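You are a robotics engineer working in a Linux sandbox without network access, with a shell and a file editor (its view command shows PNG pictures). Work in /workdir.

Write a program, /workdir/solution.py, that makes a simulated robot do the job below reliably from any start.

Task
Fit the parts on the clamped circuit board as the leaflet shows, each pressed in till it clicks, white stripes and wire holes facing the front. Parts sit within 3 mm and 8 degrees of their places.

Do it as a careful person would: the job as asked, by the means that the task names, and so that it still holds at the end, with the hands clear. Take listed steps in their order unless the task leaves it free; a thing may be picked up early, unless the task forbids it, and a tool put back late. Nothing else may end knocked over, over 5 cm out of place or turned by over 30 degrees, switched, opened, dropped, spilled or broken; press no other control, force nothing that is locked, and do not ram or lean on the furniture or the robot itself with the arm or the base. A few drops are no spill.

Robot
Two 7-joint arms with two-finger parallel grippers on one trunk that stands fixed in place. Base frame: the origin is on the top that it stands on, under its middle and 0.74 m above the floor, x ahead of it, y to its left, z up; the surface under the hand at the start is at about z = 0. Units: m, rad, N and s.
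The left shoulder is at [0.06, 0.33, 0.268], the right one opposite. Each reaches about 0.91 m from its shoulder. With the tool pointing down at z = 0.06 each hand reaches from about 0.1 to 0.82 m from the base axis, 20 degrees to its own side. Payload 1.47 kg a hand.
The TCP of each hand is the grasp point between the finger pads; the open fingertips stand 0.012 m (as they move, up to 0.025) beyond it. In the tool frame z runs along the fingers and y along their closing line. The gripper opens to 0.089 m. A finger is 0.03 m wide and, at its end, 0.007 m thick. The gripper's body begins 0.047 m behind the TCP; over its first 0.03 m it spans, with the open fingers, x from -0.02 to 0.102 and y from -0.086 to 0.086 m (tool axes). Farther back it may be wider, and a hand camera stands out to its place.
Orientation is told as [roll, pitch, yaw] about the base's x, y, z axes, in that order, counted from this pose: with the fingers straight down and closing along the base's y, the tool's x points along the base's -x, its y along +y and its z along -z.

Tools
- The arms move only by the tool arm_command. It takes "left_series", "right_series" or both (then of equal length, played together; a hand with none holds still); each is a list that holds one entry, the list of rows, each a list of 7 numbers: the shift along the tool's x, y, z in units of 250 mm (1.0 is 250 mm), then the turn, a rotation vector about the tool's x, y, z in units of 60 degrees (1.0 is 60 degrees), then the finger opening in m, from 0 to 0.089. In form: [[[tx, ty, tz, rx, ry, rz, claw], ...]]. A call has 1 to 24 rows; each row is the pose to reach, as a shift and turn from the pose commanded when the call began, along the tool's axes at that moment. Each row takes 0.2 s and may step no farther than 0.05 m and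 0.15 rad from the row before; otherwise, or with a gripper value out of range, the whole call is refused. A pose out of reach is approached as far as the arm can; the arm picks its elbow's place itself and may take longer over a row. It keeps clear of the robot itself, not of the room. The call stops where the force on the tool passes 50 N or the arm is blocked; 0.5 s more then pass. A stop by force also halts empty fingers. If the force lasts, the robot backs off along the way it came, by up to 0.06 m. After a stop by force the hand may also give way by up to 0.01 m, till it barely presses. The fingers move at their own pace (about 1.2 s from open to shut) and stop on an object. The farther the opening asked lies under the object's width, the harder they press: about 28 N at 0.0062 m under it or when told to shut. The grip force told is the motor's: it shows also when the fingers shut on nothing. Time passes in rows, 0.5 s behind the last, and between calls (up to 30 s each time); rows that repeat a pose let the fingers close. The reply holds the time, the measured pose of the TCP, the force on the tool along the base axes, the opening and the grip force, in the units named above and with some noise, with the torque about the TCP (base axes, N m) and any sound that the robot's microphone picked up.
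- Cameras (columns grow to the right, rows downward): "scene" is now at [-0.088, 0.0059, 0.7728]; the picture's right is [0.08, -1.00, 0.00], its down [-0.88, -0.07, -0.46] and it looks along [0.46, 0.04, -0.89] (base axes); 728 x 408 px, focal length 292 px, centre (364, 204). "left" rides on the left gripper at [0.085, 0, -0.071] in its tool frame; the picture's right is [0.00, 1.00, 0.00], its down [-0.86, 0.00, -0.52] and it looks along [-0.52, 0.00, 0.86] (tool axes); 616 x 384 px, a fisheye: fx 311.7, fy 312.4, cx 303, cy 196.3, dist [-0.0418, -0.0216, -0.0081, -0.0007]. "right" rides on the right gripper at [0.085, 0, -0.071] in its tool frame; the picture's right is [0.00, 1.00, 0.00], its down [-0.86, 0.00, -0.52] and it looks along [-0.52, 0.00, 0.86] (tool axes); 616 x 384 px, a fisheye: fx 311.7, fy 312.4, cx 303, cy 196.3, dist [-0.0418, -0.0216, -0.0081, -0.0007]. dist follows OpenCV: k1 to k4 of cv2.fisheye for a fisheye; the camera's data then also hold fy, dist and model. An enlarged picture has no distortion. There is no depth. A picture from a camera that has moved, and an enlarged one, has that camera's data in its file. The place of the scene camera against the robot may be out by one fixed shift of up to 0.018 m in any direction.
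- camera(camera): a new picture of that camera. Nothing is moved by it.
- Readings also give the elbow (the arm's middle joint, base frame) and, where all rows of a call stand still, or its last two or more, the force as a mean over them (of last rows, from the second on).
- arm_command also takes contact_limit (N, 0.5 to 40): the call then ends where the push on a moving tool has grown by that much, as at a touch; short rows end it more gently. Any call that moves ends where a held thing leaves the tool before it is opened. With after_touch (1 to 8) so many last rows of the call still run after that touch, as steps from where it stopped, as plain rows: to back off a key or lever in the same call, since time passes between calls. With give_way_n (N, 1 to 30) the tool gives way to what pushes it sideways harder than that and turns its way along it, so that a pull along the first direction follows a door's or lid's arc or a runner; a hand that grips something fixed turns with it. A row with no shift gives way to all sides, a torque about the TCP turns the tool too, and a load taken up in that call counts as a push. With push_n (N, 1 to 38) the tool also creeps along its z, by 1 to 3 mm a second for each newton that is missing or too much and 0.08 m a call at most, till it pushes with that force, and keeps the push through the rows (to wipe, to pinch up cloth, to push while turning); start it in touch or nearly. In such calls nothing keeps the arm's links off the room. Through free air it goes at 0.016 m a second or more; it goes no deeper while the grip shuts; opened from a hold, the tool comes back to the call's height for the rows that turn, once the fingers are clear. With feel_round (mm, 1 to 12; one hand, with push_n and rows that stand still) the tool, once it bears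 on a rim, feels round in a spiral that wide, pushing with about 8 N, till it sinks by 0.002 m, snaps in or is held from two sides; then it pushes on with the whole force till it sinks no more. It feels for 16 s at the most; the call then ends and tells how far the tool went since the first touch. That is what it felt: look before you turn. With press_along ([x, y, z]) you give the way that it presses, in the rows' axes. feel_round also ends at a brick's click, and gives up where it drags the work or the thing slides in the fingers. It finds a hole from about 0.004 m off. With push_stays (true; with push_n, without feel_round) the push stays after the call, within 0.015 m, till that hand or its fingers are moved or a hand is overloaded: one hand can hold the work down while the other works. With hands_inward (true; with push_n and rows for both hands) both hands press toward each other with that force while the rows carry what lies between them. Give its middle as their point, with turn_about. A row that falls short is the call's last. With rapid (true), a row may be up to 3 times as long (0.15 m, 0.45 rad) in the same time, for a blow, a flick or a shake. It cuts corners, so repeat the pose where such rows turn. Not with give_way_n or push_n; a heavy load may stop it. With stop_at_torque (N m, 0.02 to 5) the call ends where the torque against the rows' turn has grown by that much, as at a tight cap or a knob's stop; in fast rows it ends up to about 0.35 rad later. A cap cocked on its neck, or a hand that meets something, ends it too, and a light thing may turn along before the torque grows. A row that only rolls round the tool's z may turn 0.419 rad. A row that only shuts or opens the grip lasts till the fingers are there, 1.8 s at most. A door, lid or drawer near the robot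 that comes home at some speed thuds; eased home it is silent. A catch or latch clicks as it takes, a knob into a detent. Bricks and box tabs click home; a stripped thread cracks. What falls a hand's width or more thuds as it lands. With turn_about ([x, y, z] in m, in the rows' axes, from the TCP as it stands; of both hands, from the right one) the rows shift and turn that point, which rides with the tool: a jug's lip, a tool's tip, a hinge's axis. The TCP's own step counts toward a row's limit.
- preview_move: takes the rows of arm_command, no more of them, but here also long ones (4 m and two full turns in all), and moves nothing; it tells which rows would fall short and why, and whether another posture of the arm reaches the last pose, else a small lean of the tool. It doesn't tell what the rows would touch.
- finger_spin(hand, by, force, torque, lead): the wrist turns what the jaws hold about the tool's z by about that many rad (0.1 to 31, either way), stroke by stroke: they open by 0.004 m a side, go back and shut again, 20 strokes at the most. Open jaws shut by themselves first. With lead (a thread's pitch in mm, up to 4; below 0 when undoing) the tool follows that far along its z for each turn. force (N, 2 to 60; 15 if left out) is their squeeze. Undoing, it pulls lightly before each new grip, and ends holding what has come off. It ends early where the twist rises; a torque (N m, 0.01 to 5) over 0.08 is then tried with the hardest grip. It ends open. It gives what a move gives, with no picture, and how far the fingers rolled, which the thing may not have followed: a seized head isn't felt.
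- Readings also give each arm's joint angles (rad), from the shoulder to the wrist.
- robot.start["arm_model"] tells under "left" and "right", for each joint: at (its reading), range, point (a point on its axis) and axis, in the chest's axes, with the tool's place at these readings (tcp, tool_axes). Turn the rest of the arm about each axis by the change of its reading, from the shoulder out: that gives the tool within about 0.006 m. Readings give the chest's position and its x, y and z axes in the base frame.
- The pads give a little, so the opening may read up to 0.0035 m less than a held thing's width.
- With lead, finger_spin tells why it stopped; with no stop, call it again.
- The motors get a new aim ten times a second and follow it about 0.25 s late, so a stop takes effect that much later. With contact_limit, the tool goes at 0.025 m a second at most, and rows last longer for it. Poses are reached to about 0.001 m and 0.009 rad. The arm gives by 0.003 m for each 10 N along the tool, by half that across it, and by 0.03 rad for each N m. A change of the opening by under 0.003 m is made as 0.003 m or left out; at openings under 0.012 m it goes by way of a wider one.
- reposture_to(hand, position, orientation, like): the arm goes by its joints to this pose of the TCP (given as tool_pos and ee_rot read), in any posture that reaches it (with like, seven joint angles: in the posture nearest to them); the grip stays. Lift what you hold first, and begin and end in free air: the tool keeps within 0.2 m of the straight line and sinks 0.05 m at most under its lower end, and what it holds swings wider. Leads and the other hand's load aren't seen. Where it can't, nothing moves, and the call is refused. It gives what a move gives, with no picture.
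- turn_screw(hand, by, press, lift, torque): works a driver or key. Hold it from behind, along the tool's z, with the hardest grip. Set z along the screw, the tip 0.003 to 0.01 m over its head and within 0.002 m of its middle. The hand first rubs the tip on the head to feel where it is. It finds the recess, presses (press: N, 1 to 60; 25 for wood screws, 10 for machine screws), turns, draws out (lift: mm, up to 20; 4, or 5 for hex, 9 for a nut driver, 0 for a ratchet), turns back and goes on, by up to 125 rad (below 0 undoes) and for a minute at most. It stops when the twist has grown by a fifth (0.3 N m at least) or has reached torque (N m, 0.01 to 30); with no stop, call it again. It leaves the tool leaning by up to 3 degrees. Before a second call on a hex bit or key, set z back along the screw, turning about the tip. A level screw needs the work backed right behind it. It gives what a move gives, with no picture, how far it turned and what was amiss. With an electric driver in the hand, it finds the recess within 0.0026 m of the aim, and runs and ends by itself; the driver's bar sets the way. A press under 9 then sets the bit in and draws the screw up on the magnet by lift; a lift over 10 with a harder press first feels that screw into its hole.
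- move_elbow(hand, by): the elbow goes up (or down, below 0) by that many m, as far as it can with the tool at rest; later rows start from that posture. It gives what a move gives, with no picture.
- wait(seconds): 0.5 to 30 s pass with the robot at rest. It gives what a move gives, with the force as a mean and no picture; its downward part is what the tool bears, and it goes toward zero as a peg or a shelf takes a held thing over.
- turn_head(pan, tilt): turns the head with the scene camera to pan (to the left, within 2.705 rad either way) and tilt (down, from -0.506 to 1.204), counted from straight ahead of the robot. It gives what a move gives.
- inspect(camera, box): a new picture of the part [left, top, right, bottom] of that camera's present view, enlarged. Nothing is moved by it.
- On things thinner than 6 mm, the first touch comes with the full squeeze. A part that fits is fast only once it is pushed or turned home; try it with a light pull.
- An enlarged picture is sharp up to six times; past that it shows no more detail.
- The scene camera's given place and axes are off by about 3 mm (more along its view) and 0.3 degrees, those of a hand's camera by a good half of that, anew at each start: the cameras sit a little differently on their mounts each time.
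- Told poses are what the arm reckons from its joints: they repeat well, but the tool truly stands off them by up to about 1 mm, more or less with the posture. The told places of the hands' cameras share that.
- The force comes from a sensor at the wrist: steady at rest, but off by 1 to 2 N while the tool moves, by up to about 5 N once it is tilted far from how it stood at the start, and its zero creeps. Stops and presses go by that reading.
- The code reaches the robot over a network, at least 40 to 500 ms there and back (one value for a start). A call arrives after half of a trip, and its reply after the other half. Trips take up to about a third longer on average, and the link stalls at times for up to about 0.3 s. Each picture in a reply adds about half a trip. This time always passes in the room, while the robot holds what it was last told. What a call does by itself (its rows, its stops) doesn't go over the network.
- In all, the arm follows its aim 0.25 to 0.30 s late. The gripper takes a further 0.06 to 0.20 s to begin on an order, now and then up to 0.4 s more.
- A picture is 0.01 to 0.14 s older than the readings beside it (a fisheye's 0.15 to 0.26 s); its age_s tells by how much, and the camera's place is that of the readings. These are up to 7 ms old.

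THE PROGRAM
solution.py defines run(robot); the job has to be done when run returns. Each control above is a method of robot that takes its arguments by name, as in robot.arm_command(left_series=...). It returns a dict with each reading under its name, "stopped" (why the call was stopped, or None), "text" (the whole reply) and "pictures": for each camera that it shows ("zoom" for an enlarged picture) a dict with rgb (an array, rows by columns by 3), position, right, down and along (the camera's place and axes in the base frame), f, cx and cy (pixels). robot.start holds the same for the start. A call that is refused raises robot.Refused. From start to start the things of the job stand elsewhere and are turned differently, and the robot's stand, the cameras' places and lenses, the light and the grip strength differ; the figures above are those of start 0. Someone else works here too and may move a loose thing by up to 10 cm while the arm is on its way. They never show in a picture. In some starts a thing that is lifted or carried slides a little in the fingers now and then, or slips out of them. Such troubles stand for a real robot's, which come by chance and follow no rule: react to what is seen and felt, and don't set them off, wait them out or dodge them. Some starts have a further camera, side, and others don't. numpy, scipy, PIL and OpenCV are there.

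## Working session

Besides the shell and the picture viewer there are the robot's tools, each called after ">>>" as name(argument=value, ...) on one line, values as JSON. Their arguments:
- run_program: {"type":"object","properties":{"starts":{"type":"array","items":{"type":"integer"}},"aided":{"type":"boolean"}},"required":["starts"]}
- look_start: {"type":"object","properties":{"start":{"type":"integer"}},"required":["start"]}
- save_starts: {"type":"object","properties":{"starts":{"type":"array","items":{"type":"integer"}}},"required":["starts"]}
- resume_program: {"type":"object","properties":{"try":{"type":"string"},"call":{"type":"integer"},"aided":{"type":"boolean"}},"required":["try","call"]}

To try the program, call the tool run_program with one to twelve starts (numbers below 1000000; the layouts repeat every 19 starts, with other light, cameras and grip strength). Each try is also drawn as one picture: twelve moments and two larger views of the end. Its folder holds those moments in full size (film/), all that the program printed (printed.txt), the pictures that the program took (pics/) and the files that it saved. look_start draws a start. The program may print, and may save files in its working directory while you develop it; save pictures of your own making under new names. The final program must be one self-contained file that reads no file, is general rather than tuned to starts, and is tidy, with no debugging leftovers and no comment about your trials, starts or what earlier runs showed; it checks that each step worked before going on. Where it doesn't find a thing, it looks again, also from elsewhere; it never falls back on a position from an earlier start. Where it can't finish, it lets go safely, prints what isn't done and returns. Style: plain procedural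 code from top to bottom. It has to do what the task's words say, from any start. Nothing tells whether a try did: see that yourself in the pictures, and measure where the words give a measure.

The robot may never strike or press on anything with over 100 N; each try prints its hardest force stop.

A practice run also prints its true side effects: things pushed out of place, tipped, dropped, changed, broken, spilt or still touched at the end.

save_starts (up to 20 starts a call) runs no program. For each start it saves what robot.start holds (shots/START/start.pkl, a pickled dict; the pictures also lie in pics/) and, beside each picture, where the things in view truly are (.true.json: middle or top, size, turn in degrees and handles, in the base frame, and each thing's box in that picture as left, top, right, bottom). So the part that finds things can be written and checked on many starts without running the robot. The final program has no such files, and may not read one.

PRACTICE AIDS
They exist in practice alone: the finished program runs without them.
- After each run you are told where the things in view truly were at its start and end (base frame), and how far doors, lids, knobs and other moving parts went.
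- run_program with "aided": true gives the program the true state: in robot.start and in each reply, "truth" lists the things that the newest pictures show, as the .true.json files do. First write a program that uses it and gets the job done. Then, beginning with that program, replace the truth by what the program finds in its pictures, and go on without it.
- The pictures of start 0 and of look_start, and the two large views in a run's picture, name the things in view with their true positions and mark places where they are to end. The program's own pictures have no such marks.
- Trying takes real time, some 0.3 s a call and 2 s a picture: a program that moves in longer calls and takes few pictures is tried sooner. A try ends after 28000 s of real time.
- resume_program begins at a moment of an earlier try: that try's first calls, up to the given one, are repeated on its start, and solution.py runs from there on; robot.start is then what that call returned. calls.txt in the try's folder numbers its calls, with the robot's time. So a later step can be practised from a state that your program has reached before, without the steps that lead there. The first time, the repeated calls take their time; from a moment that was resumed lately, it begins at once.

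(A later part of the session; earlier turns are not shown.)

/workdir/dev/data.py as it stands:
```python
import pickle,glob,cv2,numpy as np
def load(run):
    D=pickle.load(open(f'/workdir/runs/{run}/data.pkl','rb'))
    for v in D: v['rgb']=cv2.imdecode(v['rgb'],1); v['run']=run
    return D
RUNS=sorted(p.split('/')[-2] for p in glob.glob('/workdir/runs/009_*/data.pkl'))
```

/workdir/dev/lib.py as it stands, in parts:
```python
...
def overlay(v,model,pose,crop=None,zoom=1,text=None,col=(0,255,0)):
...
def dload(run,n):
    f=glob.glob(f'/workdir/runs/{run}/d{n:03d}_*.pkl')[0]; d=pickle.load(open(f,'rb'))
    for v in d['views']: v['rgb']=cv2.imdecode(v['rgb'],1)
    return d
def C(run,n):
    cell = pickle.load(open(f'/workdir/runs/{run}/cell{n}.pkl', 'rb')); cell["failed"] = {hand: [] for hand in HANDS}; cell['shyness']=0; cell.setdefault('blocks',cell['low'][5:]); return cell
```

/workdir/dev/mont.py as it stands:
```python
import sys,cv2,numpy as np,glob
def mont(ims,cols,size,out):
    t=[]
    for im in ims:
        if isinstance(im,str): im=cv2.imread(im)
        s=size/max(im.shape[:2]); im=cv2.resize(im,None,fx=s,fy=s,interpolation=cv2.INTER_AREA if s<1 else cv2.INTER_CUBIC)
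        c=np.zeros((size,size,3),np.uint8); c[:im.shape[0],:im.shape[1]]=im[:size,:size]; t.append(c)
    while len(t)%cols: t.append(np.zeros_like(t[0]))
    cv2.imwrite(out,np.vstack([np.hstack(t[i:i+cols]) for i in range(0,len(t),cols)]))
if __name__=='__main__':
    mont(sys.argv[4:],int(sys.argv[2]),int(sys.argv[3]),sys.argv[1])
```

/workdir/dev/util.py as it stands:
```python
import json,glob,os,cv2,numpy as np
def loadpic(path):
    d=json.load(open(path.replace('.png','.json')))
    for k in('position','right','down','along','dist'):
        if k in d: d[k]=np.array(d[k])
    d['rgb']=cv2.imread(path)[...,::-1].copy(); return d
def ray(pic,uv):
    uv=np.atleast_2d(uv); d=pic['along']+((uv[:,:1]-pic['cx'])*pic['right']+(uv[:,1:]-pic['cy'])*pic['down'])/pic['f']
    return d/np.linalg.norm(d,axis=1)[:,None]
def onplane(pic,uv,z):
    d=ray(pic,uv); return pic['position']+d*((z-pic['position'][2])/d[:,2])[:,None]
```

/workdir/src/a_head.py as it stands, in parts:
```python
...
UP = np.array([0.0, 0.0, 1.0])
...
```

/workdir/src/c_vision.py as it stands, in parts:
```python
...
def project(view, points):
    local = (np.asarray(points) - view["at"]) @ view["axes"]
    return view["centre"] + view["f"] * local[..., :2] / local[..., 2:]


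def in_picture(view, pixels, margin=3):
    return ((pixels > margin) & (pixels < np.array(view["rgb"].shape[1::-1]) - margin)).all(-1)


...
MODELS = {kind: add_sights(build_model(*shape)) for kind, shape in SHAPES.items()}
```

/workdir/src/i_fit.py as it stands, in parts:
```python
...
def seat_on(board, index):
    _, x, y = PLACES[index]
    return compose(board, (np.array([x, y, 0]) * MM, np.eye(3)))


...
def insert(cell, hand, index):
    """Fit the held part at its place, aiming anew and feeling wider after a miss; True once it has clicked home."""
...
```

View /workdir/pics/m.png

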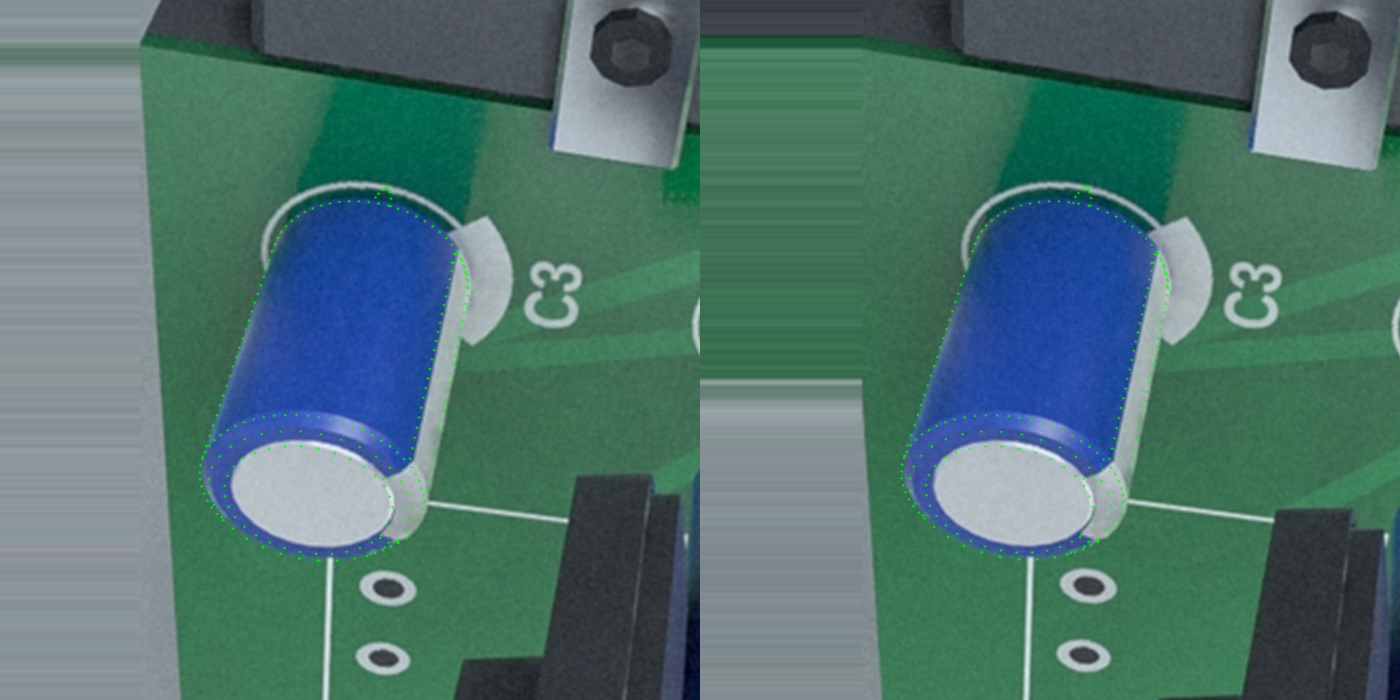

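```bash
cd /workdir/dev; export OMP_NUM_THREADS=1 OPENBLAS_NUM_THREADS=1; awk '$1>=604' ../runs/057_start144/log.txt | grep -v "slipped\|skewed\|rolled\|fits" | cut -c1-170 | head -150
```

```text
    [ 0.446 -0.587] 0.98 [37.04  0.    0.43  0.   -0.21] 
    [0.345 0.02 ] 0.93 [31.05  0.    0.    0.    0.1 ] 
    [0.461 0.034] 0.89 [31.18  0.    0.    0.   -0.36] 
    [0.183 0.075] 0.86 [28.14  0.    0.    0.   -0.44] 
    [0.133 0.18 ] 0.77 [22.72  0.98  0.    0.    0.14] 
    [ 0.279 -0.364] 0.77 [26.23  0.07  0.66  0.   -0.08] 
    [ 0.235 -0.081] 0.76 [22.    0.    0.    0.    0.55] 
    [0.694 0.12 ] 0.76 [22.98  0.    0.    0.    0.04] 
    [ 0.249 -0.308] 0.74 [22.36  0.    0.    0.7  -0.15] 
    [0.394 0.   ] 0.70 [26.23  0.54  0.08  0.   -0.49] 
    [ 0.245 -0.188] 0.66 [18.65  0.    0.    0.    0.21] 
    [ 0.398 -0.289] 0.31 [13.42  0.    0.    0.87 -0.25]
 [-0.01 -0.04  0.  ]]
 [0.   0.02 0.  ]]
 [ 0.09  0.02 -0.01]]
 [ 0.06  0.01 -0.01]]
 [-0.11 -0.16  0.03]] {'left': 0.0258, 'right': 0.0} None
 [-0.27 -0.2   0.02]] {'left': 0.0258, 'right': 0.0} None
 [-0.25 -0.31  0.06]] {'left': 0.0258, 'right': 0.0} None
 [-0.28 -0.27  0.02]] {'left': 0.0265, 'right': 0.0} None
 [-0.15 -0.17 -0.01]] {'left': 0.0265, 'right': 0.0} None
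 [-0.22 -0.09 -0.01]] {'left': 0.0258, 'right': 0.0} None
 [-0.19 -0.07  0.01]] {'left': 0.0258, 'right': 0.0} None
 [ -0.25  -0.13   0.02]] {'left': 0.0258, 'right': 0.0} None
 [ 0.01  0.05  0.  ]]
 [-0.05 -0.02  0.  ]]
 [ 0.01  0.02 -0.01]]
 [-0.05 -0.01  0.  ]]
 [ 0.03  0.02  0.01]]
    [ 0.446 -0.588] 0.98 [37.26  0.    0.44  0.   -0.21] 
    [0.345 0.017] 0.93 [32.62  0.    0.    0.    0.07] 
    [0.46  0.034] 0.89 [31.81  0.    0.    0.   -0.38] 
    [0.182 0.075] 0.86 [28.14  0.    0.    0.   -0.46] 
    [0.394 0.001] 0.80 [27.86  0.53  0.1   0.   -0.58] 
    [ 0.393 -0.288] 0.74 [24.58  0.    0.    0.    0.21] 
    [0.235 0.026] 0.72 [21.73  0.    0.    0.77 -0.11] 
    [0.694 0.129] 0.43 [15.1   0.    0.    0.   -0.05]
 [-0.01  0.03 -0.01]]
    [ 0.446 -0.587] 0.98 [37.09  0.    0.44  0.   -0.19] 
    [0.345 0.019] 0.94 [32.37  0.    0.    0.    0.09] 
    [0.459 0.035] 0.84 [30.4   0.    0.    0.   -0.39] 
    [0.182 0.076] 0.84 [28.07  0.    0.    0.   -0.44] 
    [ 0.393 -0.288] 0.74 [24.58  0.    0.    0.    0.  ] 
    [0.393 0.   ] 0.73 [26.68  0.49  0.09  0.   -0.45] 
    [0.211 0.027] 0.71 [22.09  0.    0.    0.7  -0.08] 
    [0.695 0.121] 0.66 [20.    0.    0.    0.    0.05]
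 [-0.03  0.03  0.  ]]
604 ===== 6 ring choke t 1124.8 wall 868
611 examine d042 ring choke [0.393 0.    0.012] -> ring choke 66 [0.39  0.001 0.013] tilt 90
611 plan ring choke None
617 examine d043 transistor cooler [0.345 0.019 0.012] -> transistor cooler 142 [0.346 0.014 0.01 ] tilt 91
623 examine d044 ring choke [0.39  0.001 0.013] -> ring choke 60 [0.39  0.001 0.014] tilt 94
623 plan ring choke {'merit': np.float64(0.99059652635816), 'tips': array([0.39 , 0.003, 0.022]), 'width': np.float64(0.02417704203180596), 'opening': np.float64(0.031177
628 last look d045 left 8.0 [0.5 1.1 0. ] [ 0.  0. -0.]
630 close in None [ 0.5 -0.1  0.9]
632 grip left ring choke 0.0242 0.0245 28.0
633 load [[ 0.   -0.2  -0.3 ]
 [ 0.03  0.01 -0.01]]
636 put down left [ 0.24  -0.051  0.039]
645 examine d046 ring choke [ 0.24  -0.04   0.012] -> ring choke 77 [ 0.242 -0.044  0.008] tilt 98
645 plan ring choke {'merit': np.float64(2.65932200782771), 'tips': array([ 0.243, -0.023,  0.004]), 'width': np.float64(0.028000000000000004), 'opening': np.float64(0.04
649 last look d047 left 108.0 [ 0.3 -0.9  0. ] [-0. -0.  0.]
651 close in None [-0.3  0.2  0.4]
652 grip left ring choke 0.028 0.0279 27.7
653 load [[ 0.    0.1   0.  ]
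 [-0.01 -0.02  0.01]]
660 in hand d048 left 68.0 [-0.   0.2  0.6] [-0.  -0.1  0. ]
660 taking [-42.901   0.     17.38 ] 0.02458182555405418 88.0
662 close in None [ 0.3 -0.2  0.2]
663 grip right ring choke 0.0246 0.0245 28.0
672 in hand d049 right 52.0 [-0.9  0.1  0.1] [ 0. -1.  0.]
672 aim 6 [-0.023  0.407  0.   ]
674 step [-0.  -0.   7.7] [-0.3  0.3  7.6] [ 0.  -0.1  0.1] False
675 step [ 0.1 -0.2  5.7] [0.2 0.6 6.3] [ 0.3 -0.1  1.8] False
676 step [-0.3 -0.6  3.7] [0.2 0.5 6.3] [-1.3 -0.8  5.8] False
677 depth ring choke 0.2979730636068403
679 hop 0 [ 0.4 -0.7 11. ]
680 step [ 0.2 -0.3  9. ] [ 0.  -0.   9.3] [0.2 0.  0. ] False
681 step [ 0.2 -0.3  7. ] [-0.2  0.1  7.2] [-0.1  0.1  0.1] False
682 step [ 0.2 -0.3  5. ] [ 0.4 -0.   5.1] [-0.1 -0.1 -0.2] False
683 step [-0.  -0.3  3. ] [ 0.2 -0.2  2.9] [-0.1 -0.6  0. ] False
684 step [-0.2 -0.2  1. ] [ 0.2 -0.2  1.7] [-0.3 -0.7  1.9] False
685 step [-0.7 -0.6 -1. ] [ 0.1 -0.2  1.5] [ 0.3 -0.8  4.3] False
686 step [-1.2 -1.1 -3. ] [ 0.1 -0.3  1.4] [-0.9 -0.4  8.2] False
687 step [-1.9 -1.5 -5. ] [ 0.1 -0.3  1.3] [-1.2 -1.3 12.2] False
688 step [-2.6 -2.1 -7. ] [ 0.  -0.4  1.2] [-1.  -0.6 15.3] False
689 step [-3.3 -2.6 -9. ] [-0.6 -0.4  0.1] [-2.5 -1.3 18. ] True
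692 ===== 7 transistor cooler t 1273.6 wall 979
699 examine d050 transistor cooler [0.346 0.014 0.01 ] -> transistor cooler 136 [0.347 0.013 0.01 ] tilt 90
699 plan transistor cooler {'merit': np.float64(0.3258757274717607), 'tips': array([0.348, 0.011, 0.013]), 'width': np.float64(0.036000000000000004), 'opening': np.float6
703 last look d051 right 144.0 [-0.4 -0.3  0. ] [ 0.  -0.  -0.5]
705 close in None [ 0.3  0.4 -0. ]
706 grip right transistor cooler 0.036 0.0357 27.8
707 load [[-0.3   0.1   0.  ]
 [-0.01 -0.03  0.  ]]
711 put down right [ 0.253 -0.1    0.032]
720 examine d052 transistor cooler [ 0.24  -0.1    0.012] -> transistor cooler 124 [ 0.24  -0.099  0.007] tilt 90
720 plan transistor cooler {'merit': np.float64(2.9451827099403705), 'tips': array([ 0.24 , -0.083,  0.001]), 'width': np.float64(0.03400000000000001), 'opening': np.floa
727 last look d053 left 113.0 [-0.5 -0.6 -0. ] [-0.  -0.  -0.2]
729 close in None [-0.3 -0.2 -0.3]
730 grip left transistor cooler 0.034 0.034 28.0
731 load [[-0.2  -0.2  -0.6 ]
 [ 0.04 -0.04  0.  ]]
738 in hand d054 left 72.0 [-0.7  0.2 -0.4] [ 0.1  0.1 -0.2]
738 taking [-42.411   0.     18.32 ] 0.0340618776710079 180.0
740 close in None [-0.9  0.5  0.6]
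742 grip right transistor cooler 0.0341 0.034 27.8
750 in hand d055 right 62.0 [-3.2  0.3  5.2] [-0.   0.5  0.1]
750 aim 6 [-0.267  0.497  0.001]
753 in hand d056 right 66.0 [ 0.2 -0.  -0.1] [-0.1 -0.1  0. ]
753 aim 6 [-0.371  0.21   0.   ]
755 step [0.1 0.2 8.1] [0.  0.2 7.9] [-0.2  0.3  0.1] False
756 step [0.1 0.  6.1] [ 0.2 -0.9  6.1] [0.1 0.1 0.2] False
757 step [-0.1  0.6  4.1] [0.2 0.2 3.9] [0.  0.4 0.6] False
758 step [-0.2  0.4  2.1] [0.1 0.2 3.9] [ 0.  -1.   4.9] False
759 depth transistor cooler -2.0526439840896584
761 hop 0 [-0.3 -0.1 10.8]
762 step [-0.1 -0.   8.8] [-0.1  0.   8.3] [ 0.  -0.1 -0.1] False
763 step [-0.1 -0.   6.8] [-0.2  0.   7.6] [ 0.   0.  -0.6] False
764 step [ 0.  -0.1  4.8] [0.1 0.2 5.3] [-0.3 -0.1  0. ] False
765 step [-0.1 -0.2  2.8] [0.  0.1 2.9] [-0.9 -0.5 -0.2] False
766 step [-0.1 -0.3  0.8] [-0.1  0.1  1.4] [-0.7 -0.2  1.8] False
767 step [-0.8 -0.6 -1.2] [-0.1 -0.1  1.3] [-2.   1.1  5. ] False
768 step [-1.7 -0.6 -3.2] [-0.2 -0.1  1.2] [-1.9  0.2  9.3] False
769 step [-2.6 -0.8 -5.2] [-0.2  0.   1. ] [-2.  -1.2 13.3] False
770 step [-3.6 -1.3 -7.2] [-0.4  0.3  0.1] [-2.  -2.  15.2] True
773 ===== 8 transformer t 1418.1 wall 1084
780 examine d057 transformer [ 0.446 -0.587  0.012] -> transformer 178 [ 0.446 -0.589  0.017] tilt 0
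780 plan transformer {'merit': np.float64(3.5652246781470307), 'tips': array([ 0.446, -0.589,  0.014]), 'width': np.float64(0.02960000000000001), 'opening': np.float64(0.
784 last look d058 right 202.0 [-0.  -0.2  0. ] [ 0.  0. -0.]
786 close in None [0.3 0.4 0.3]
787 grip right transformer 0.0296 0.0299 28.1
788 load [[ 0.2   0.3  -0.6 ]
 [-0.05  0.02  0.  ]]
793 in hand d059 right 200.0 [-0.5  0.   0.3] [ 0.  -0.3 -0. ]
793 aim 4 [-0.636  0.45  -0.   ]
795 step [0.2 0.2 7.9] [-0.4 -0.9  7.5] [-0.1  0.2  0.3] False
796 step [0.5 0.7 5.9] [-0.1  0.6  6.2] [-0.3  0.   0.3] False
797 step [0.5 0.4 3.9] [0.4 0.3 5.7] [-1.   0.9  3.7] False
798 depth transformer -0.3263595527758876
800 hop 0 [-0.   0.5 10.3]
801 step [-0.   0.2  8.3] [ 0.1 -0.4  8.6] [0.5 0.3 0.4] False
802 step [-0.1  0.4  6.3] [ 0.1 -0.5  7.1] [ 0.5 -0.1  0.3] False
803 step [-0.1  0.7  4.3] [-0.2  0.5  4.7] [ 0.2 -0.7  0.7] False
804 step [0.  0.4 2.3] [-0.  -0.1  3. ] [ 0.1 -0.5  0.9] False
805 step [0.  0.5 0.3] [-0.   0.1  1.5] [-0.4  0.1  2.4] False
806 step [-0.6  0.3 -1.7] [-0.1  0.1  1.4] [-0.1 -0.7  5.5] False
807 step [-1.2 -0.1 -3.7] [-0.   0.1  1.3] [-1.9 -1.5 10.2] False
808 step [-2.2 -0.6 -5.7] [-0.1  0.   1.3] [-2.4 -0.2 14. ] False
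809 step [-3.2 -0.8 -7.7] [-0.2  0.   1.2] [-2.7 -1.1 17.8] False
```

```bash
cd /workdir/dev; export OMP_NUM_THREADS=1 OPENBLAS_NUM_THREADS=1; grep -E "^[0-9]+ " ../runs/057_start144/log.txt | awk '$1>=809' | grep -v "slipped\|skewed\|rolled\|fits\| step " | cut -c1-170; cat > /tmp/t.py <<'EOF'
import sys; sys.path.insert(0,'/workdir/dev')
from lib import *
cell=C('057_start144',6)
seat=seat_on(cell['board'],4); print(seat[0], cell['board'][0])
m=MODELS['output capacitor']
ims=[]
for n in range(42,72):
    try: d=dload('057_start144',n)
    except Exception as e: continue
    for v in d['views']:
        px=project(v,seat[0]+0.012*UP)
        if in_picture(v,px,-20) and (seat[0]-v['at'])@v['axes'][:,2]>0:
            ims.append(overlay(v,m,seat,crop=35,zoom=2,text=str(n)))
print(len(ims))
cv2.imwrite('/workdir/pics/m.png',np.hstack([cv2.resize(i,(450,450)) for i in ims]))
EOF
python /tmp/t.py
```

```text
813 ===== 9 bulk capacitor t 1480.0 wall 1127
820 examine d060 bulk capacitor [0.459 0.035 0.012] -> bulk capacitor 101 [0.461 0.034 0.011] tilt 91
820 plan bulk capacitor {'merit': np.float64(2.878547232223497), 'tips': array([0.475, 0.026, 0.003]), 'width': np.float64(0.022080791623729147), 'opening': np.float64(0.
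824 last look d061 right 100.0 [-0.5 -0.3  0. ] [ 0.   0.1 -0. ]
826 close in None [0.4 0.5 0.7]
827 grip right bulk capacitor 0.0221 0.0221 27.4
828 load [[-0.2   0.1  -0.5 ]
835 in hand d062 right 76.0 [-0.3  0.2 -0.1] [-0.4 -0.3  0.1]
835 taking [-42.962   0.     15.907] 0.022075228191686877 108.0
837 close in None [-1.  -0.5 -0.2]
839 grip left bulk capacitor 0.0221 0.0221 28.4
848 in hand d063 left 69.0 [-0.8  0.1  1.1] [ 0.  -0.3 -0. ]
848 aim 1 [-0.606 -0.099  0.   ]
854 depth bulk capacitor -1.0214620155249101
856 hop 0 [ 0.3  0.2 10.8]
863 hop 2 [-0.  -0.1  6.1]
864 felt None [0.2 0.7 3.1]
870 ===== 10 bulk capacitor t 1584.9 wall 1198
877 examine d064 bulk capacitor [0.182 0.076 0.012] -> bulk capacitor 103 [0.181 0.075 0.01 ] tilt 90
877 plan bulk capacitor {'merit': np.float64(3.0772415840155856), 'tips': array([0.169, 0.085, 0.002]), 'width': np.float64(0.022084546581098312), 'opening': np.float64(0
884 last look d065 right 108.0 [ 0.5 -0.   0. ] [-0.  -0.  -0.1]
886 close in None [-0.4 -0.3  0.5]
887 grip right bulk capacitor 0.0221 0.0218 27.9
888 load [[-0.3  -0.3  -0.2 ]
891 swing right [ 0.248 -0.014  0.107] [0.434 0.24  0.001 2.481 1.173 1.353 1.599] 1624.2 stopped (right hand): the held thing left the tool; the commanded pose is now th
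891 no way right [ 0.918  0.037 -0.168  2.409  0.658  1.223  1.189] [0.434 0.24  0.001 2.481 1.173 1.353 1.599]
891 LOST right bulk capacitor [ 0.207 -0.022  0.121]
917 map d066 
923 examine d067 bulk capacitor [ 0.276 -0.028  0.012] -> bulk capacitor 86 [ 0.275 -0.03   0.011] tilt 90
929 examine d068 bulk capacitor [ 0.276 -0.028  0.012] -> bulk capacitor 85 [ 0.275 -0.03   0.01 ] tilt 90
929 plan bulk capacitor {'merit': np.float64(3.0353232988132217), 'tips': array([ 0.275, -0.046,  0.002]), 'width': np.float64(0.022038779072450304), 'opening': np.float6
933 last look d069 right 79.0 [-0.4  0.6  0. ] [ 0.1 -0.   0. ]
935 close in None [-0.   0.1  0.5]
936 grip right bulk capacitor 0.022 0.0218 27.6
937 load [[-0.3  -0.1  -0.4 ]
943 in hand d070 right 88.0 [-0.2  0.4  0.3] [-179.1    0.1   -1.4]
943 taking [-42.962   0.     15.453] 0.02209476949556386 100.0
945 close in None [-0.2 -0.3  0.1]
946 grip left bulk capacitor 0.0221 0.0218 28.1
955 in hand d071 left 82.0 [0.5 0.2 2.5] [-0.   1.9  0. ]
955 aim 1 [-0.596  0.578  0.   ]
960 depth bulk capacitor -0.5537457411210565
962 hop 0 [-0.2 -0.3 10.7]
981 closing mains terminal 49 [-0.82   0.617  0.109]
981 closing dimming module 26 [-0.63   0.812  0.314]
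981 closing film capacitor 48 [-0.981  0.238 -0.078]
981 closing ring choke 37 [-0.574  0.674  0.012]
981 closing bulk capacitor 49 [-1.141  0.674 -0.81 ]
981 closing bulk capacitor 28 [-0.504  1.271 -0.474]
990 closing output terminal 38 [-0.609 -0.144  0.089]
990 closing output capacitor -22 [-0.05   0.646 -0.066]
990 closing output capacitor 30 [-0.58  -0.631  0.07 ]
990 closing transistor cooler 49 [-0.57  -0.129 -0.16 ]
990 closing transformer 175 [-0.614 -0.295  0.207]
[ 0.421 -0.246  0.024] [ 0.381 -0.15   0.024]
4
```

View /workdir/pics/m.png

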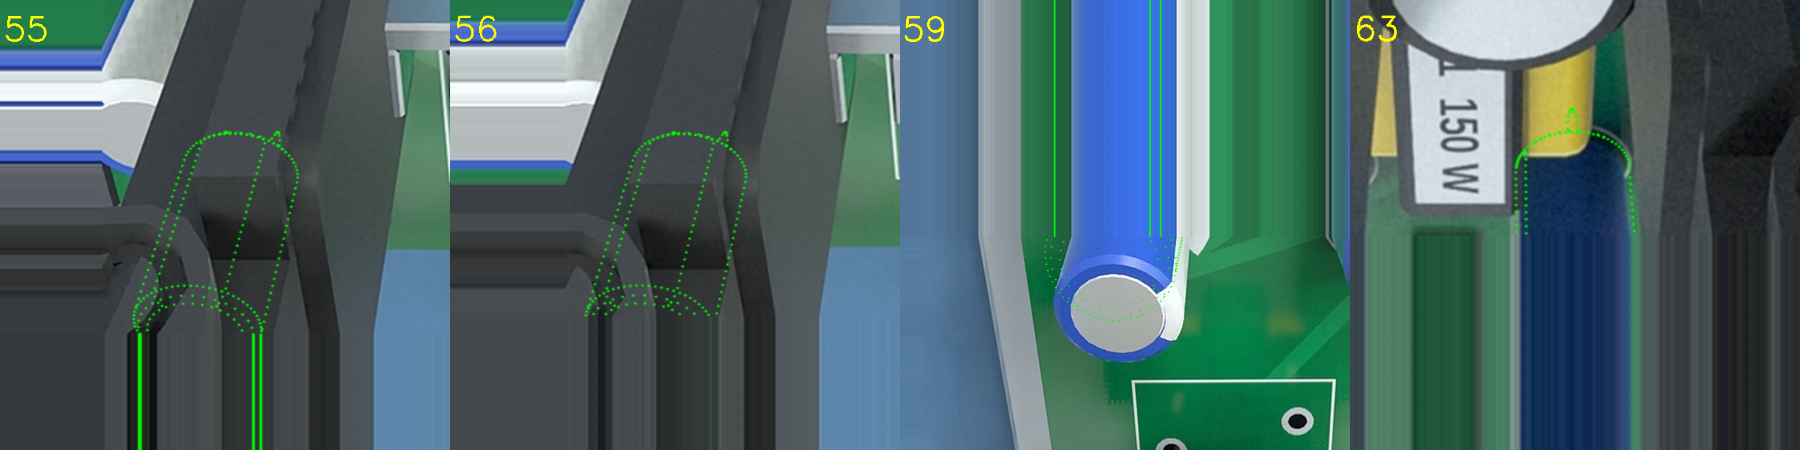

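```bash
cd /workdir; head -3 runs/057_start144/trace.txt | cut -c1-300; awk '($1>=598 && $1<=608) || ($1>=786 && $1<=793)' runs/057_start144/trace.txt | cut -c1-330
```

```text
1 w1 t1.3 turn_head pan=0.0 tilt=1.1 | l p[463.0, -5.5, 263.0] F[0.0, 0.0, 0.0] w88.7 g0.1 | r p[463.2, -443.0, 275.1] F[-0.1, 0.1, -0.2] w88.7 g0.1 
2 w1 t2.8 reposture_to | l p[463.4, -4.2, 362.7] F[0.1, 0.1, -0.2] w88.7 g0.0 
3 w2 t5.0 reposture_to | l p[458.6, 490.6, 352.0] F[0.0, 0.2, 0.2] w88.7 g0.0 
598 w863 t1116.8 arm_command l2x[-0.1, 0.4, 2.1, 0.0, 0.0, 0.0, 0.0] | l p[385.2, -251.7, 64.6] F[-0.6, 0.7, 8.6] w15.6 g27.7 
599 w864 t1118.0 arm_command l2x[-0.2, 0.4, 2.1, 0.0, 0.0, 0.0, 0.0] | l p[385.1, -251.6, 64.1] F[1.0, -1.5, 9.0] w15.6 g27.7 
600 w865 t1119.2 arm_command l2x[0.3, 0.2, 2.0, 0.0, 0.0, 0.0, 0.0] | l p[385.1, -251.4, 63.6] F[0.2, 0.0, 11.8] w15.6 g27.9 
601 w866 t1120.5 arm_command l2x[-0.0, 0.3, 2.1, 0.0, 0.0, 0.0, 0.0] | l p[385.0, -251.3, 61.0] F[0.2, 1.0, 11.2] w15.6 g27.6  HEARD snap
602 w867 t1121.9 arm_command l2x[2.1, -1.0, -8.5, 0.0, 0.0, 0.0, 0.0] | l p[385.2, -251.5, 61.2] F[-0.1, 1.6, 3.7] w15.6 g27.8 
603 w868 t1123.7 arm_command l1x[0.0, 0.0, 0.0, 0.0, 0.0, 0.0, 23.6] | l p[384.8, -252.3, 60.6] F[0.2, 0.6, 0.3] w23.5 g0.1 
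604 w868 t1124.8 arm_command l3x[-0.0, 0.0, -45.0, 0.0, 0.0, 0.0, 23.6] | l p[384.8, -252.0, 63.7] F[0.3, 0.6, 0.4] w23.5 g0.0 
605 w870 t1127.1 arm_command l1x[0.0, 0.0, 0.0, 0.0, 0.0, 0.0, 89.0] | l p[384.6, -251.8, 63.4] F[0.5, 0.7, 0.1] w88.7 g0.0 
606 w872 t1130.7 reposture_to | l p[343.9, -6.2, 102.2] F[0.4, 0.6, 0.8] w88.7 g0.1 
607 w872 t1132.0 wait seconds=0.5 | l p[344.2, -6.6, 102.3] F[0.5, 0.6, 0.9] w88.7 g0.0 | r p[100.8, -661.0, 218.1] F[0.2, -0.6, -0.7] w29.6 g0.0 
608 w873 tNone inspect camera=left 
786 w1098 t1438.9 arm_command r7x[-0.1, -0.0, 34.5, -0.1, 0.1, -0.1, 43.6] contact_limit=5 | r p[446.1, -588.6, 38.0] F[0.3, -0.4, -0.2] w43.9 g0.1 
787 w1099 t1440.6 arm_command r1x[0.0, 0.0, 0.0, 0.0, 0.0, 0.0, 0.0] | r p[445.9, -588.6, 38.1] F[-0.1, -0.2, 0.0] w29.9 g28.1 
788 w1100 t1442.4 arm_command r5x[0.1, -0.1, -60.0, 0.0, 0.0, 0.0, 0.0] | r p[445.5, -588.5, 98.3] F[0.2, -0.1, -0.9] w29.9 g27.4 
789 w1101 t1444.1 arm_command r4x[0.1, -0.1, -40.0, 0.0, 0.0, 0.0, 0.0] | r p[445.4, -588.6, 138.5] F[0.2, -0.5, -1.5] w29.9 g27.9 
790 w1105 t1449.4 reposture_to | r p[407.5, -197.2, 120.9] F[0.2, -0.2, -1.2] w29.9 g27.9 
791 w1106 t1451.0 arm_command r4x[0.1, 0.5, 44.7, 0.0, -0.1, 0.2, 0.0] | r p[406.2, -197.3, 76.5] F[-0.2, -0.2, -1.2] w29.9 g28.2 
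792 w1107 t1452.3 wait seconds=0.5 | l p[100.4, 660.0, 218.0] F[0.6, 0.7, 0.9] w47.6 g0.1 | r p[406.3, -197.3, 76.8] F[0.2, -0.2, -1.1] w29.9 g27.6 
793 w1108 tNone inspect camera=right 
```

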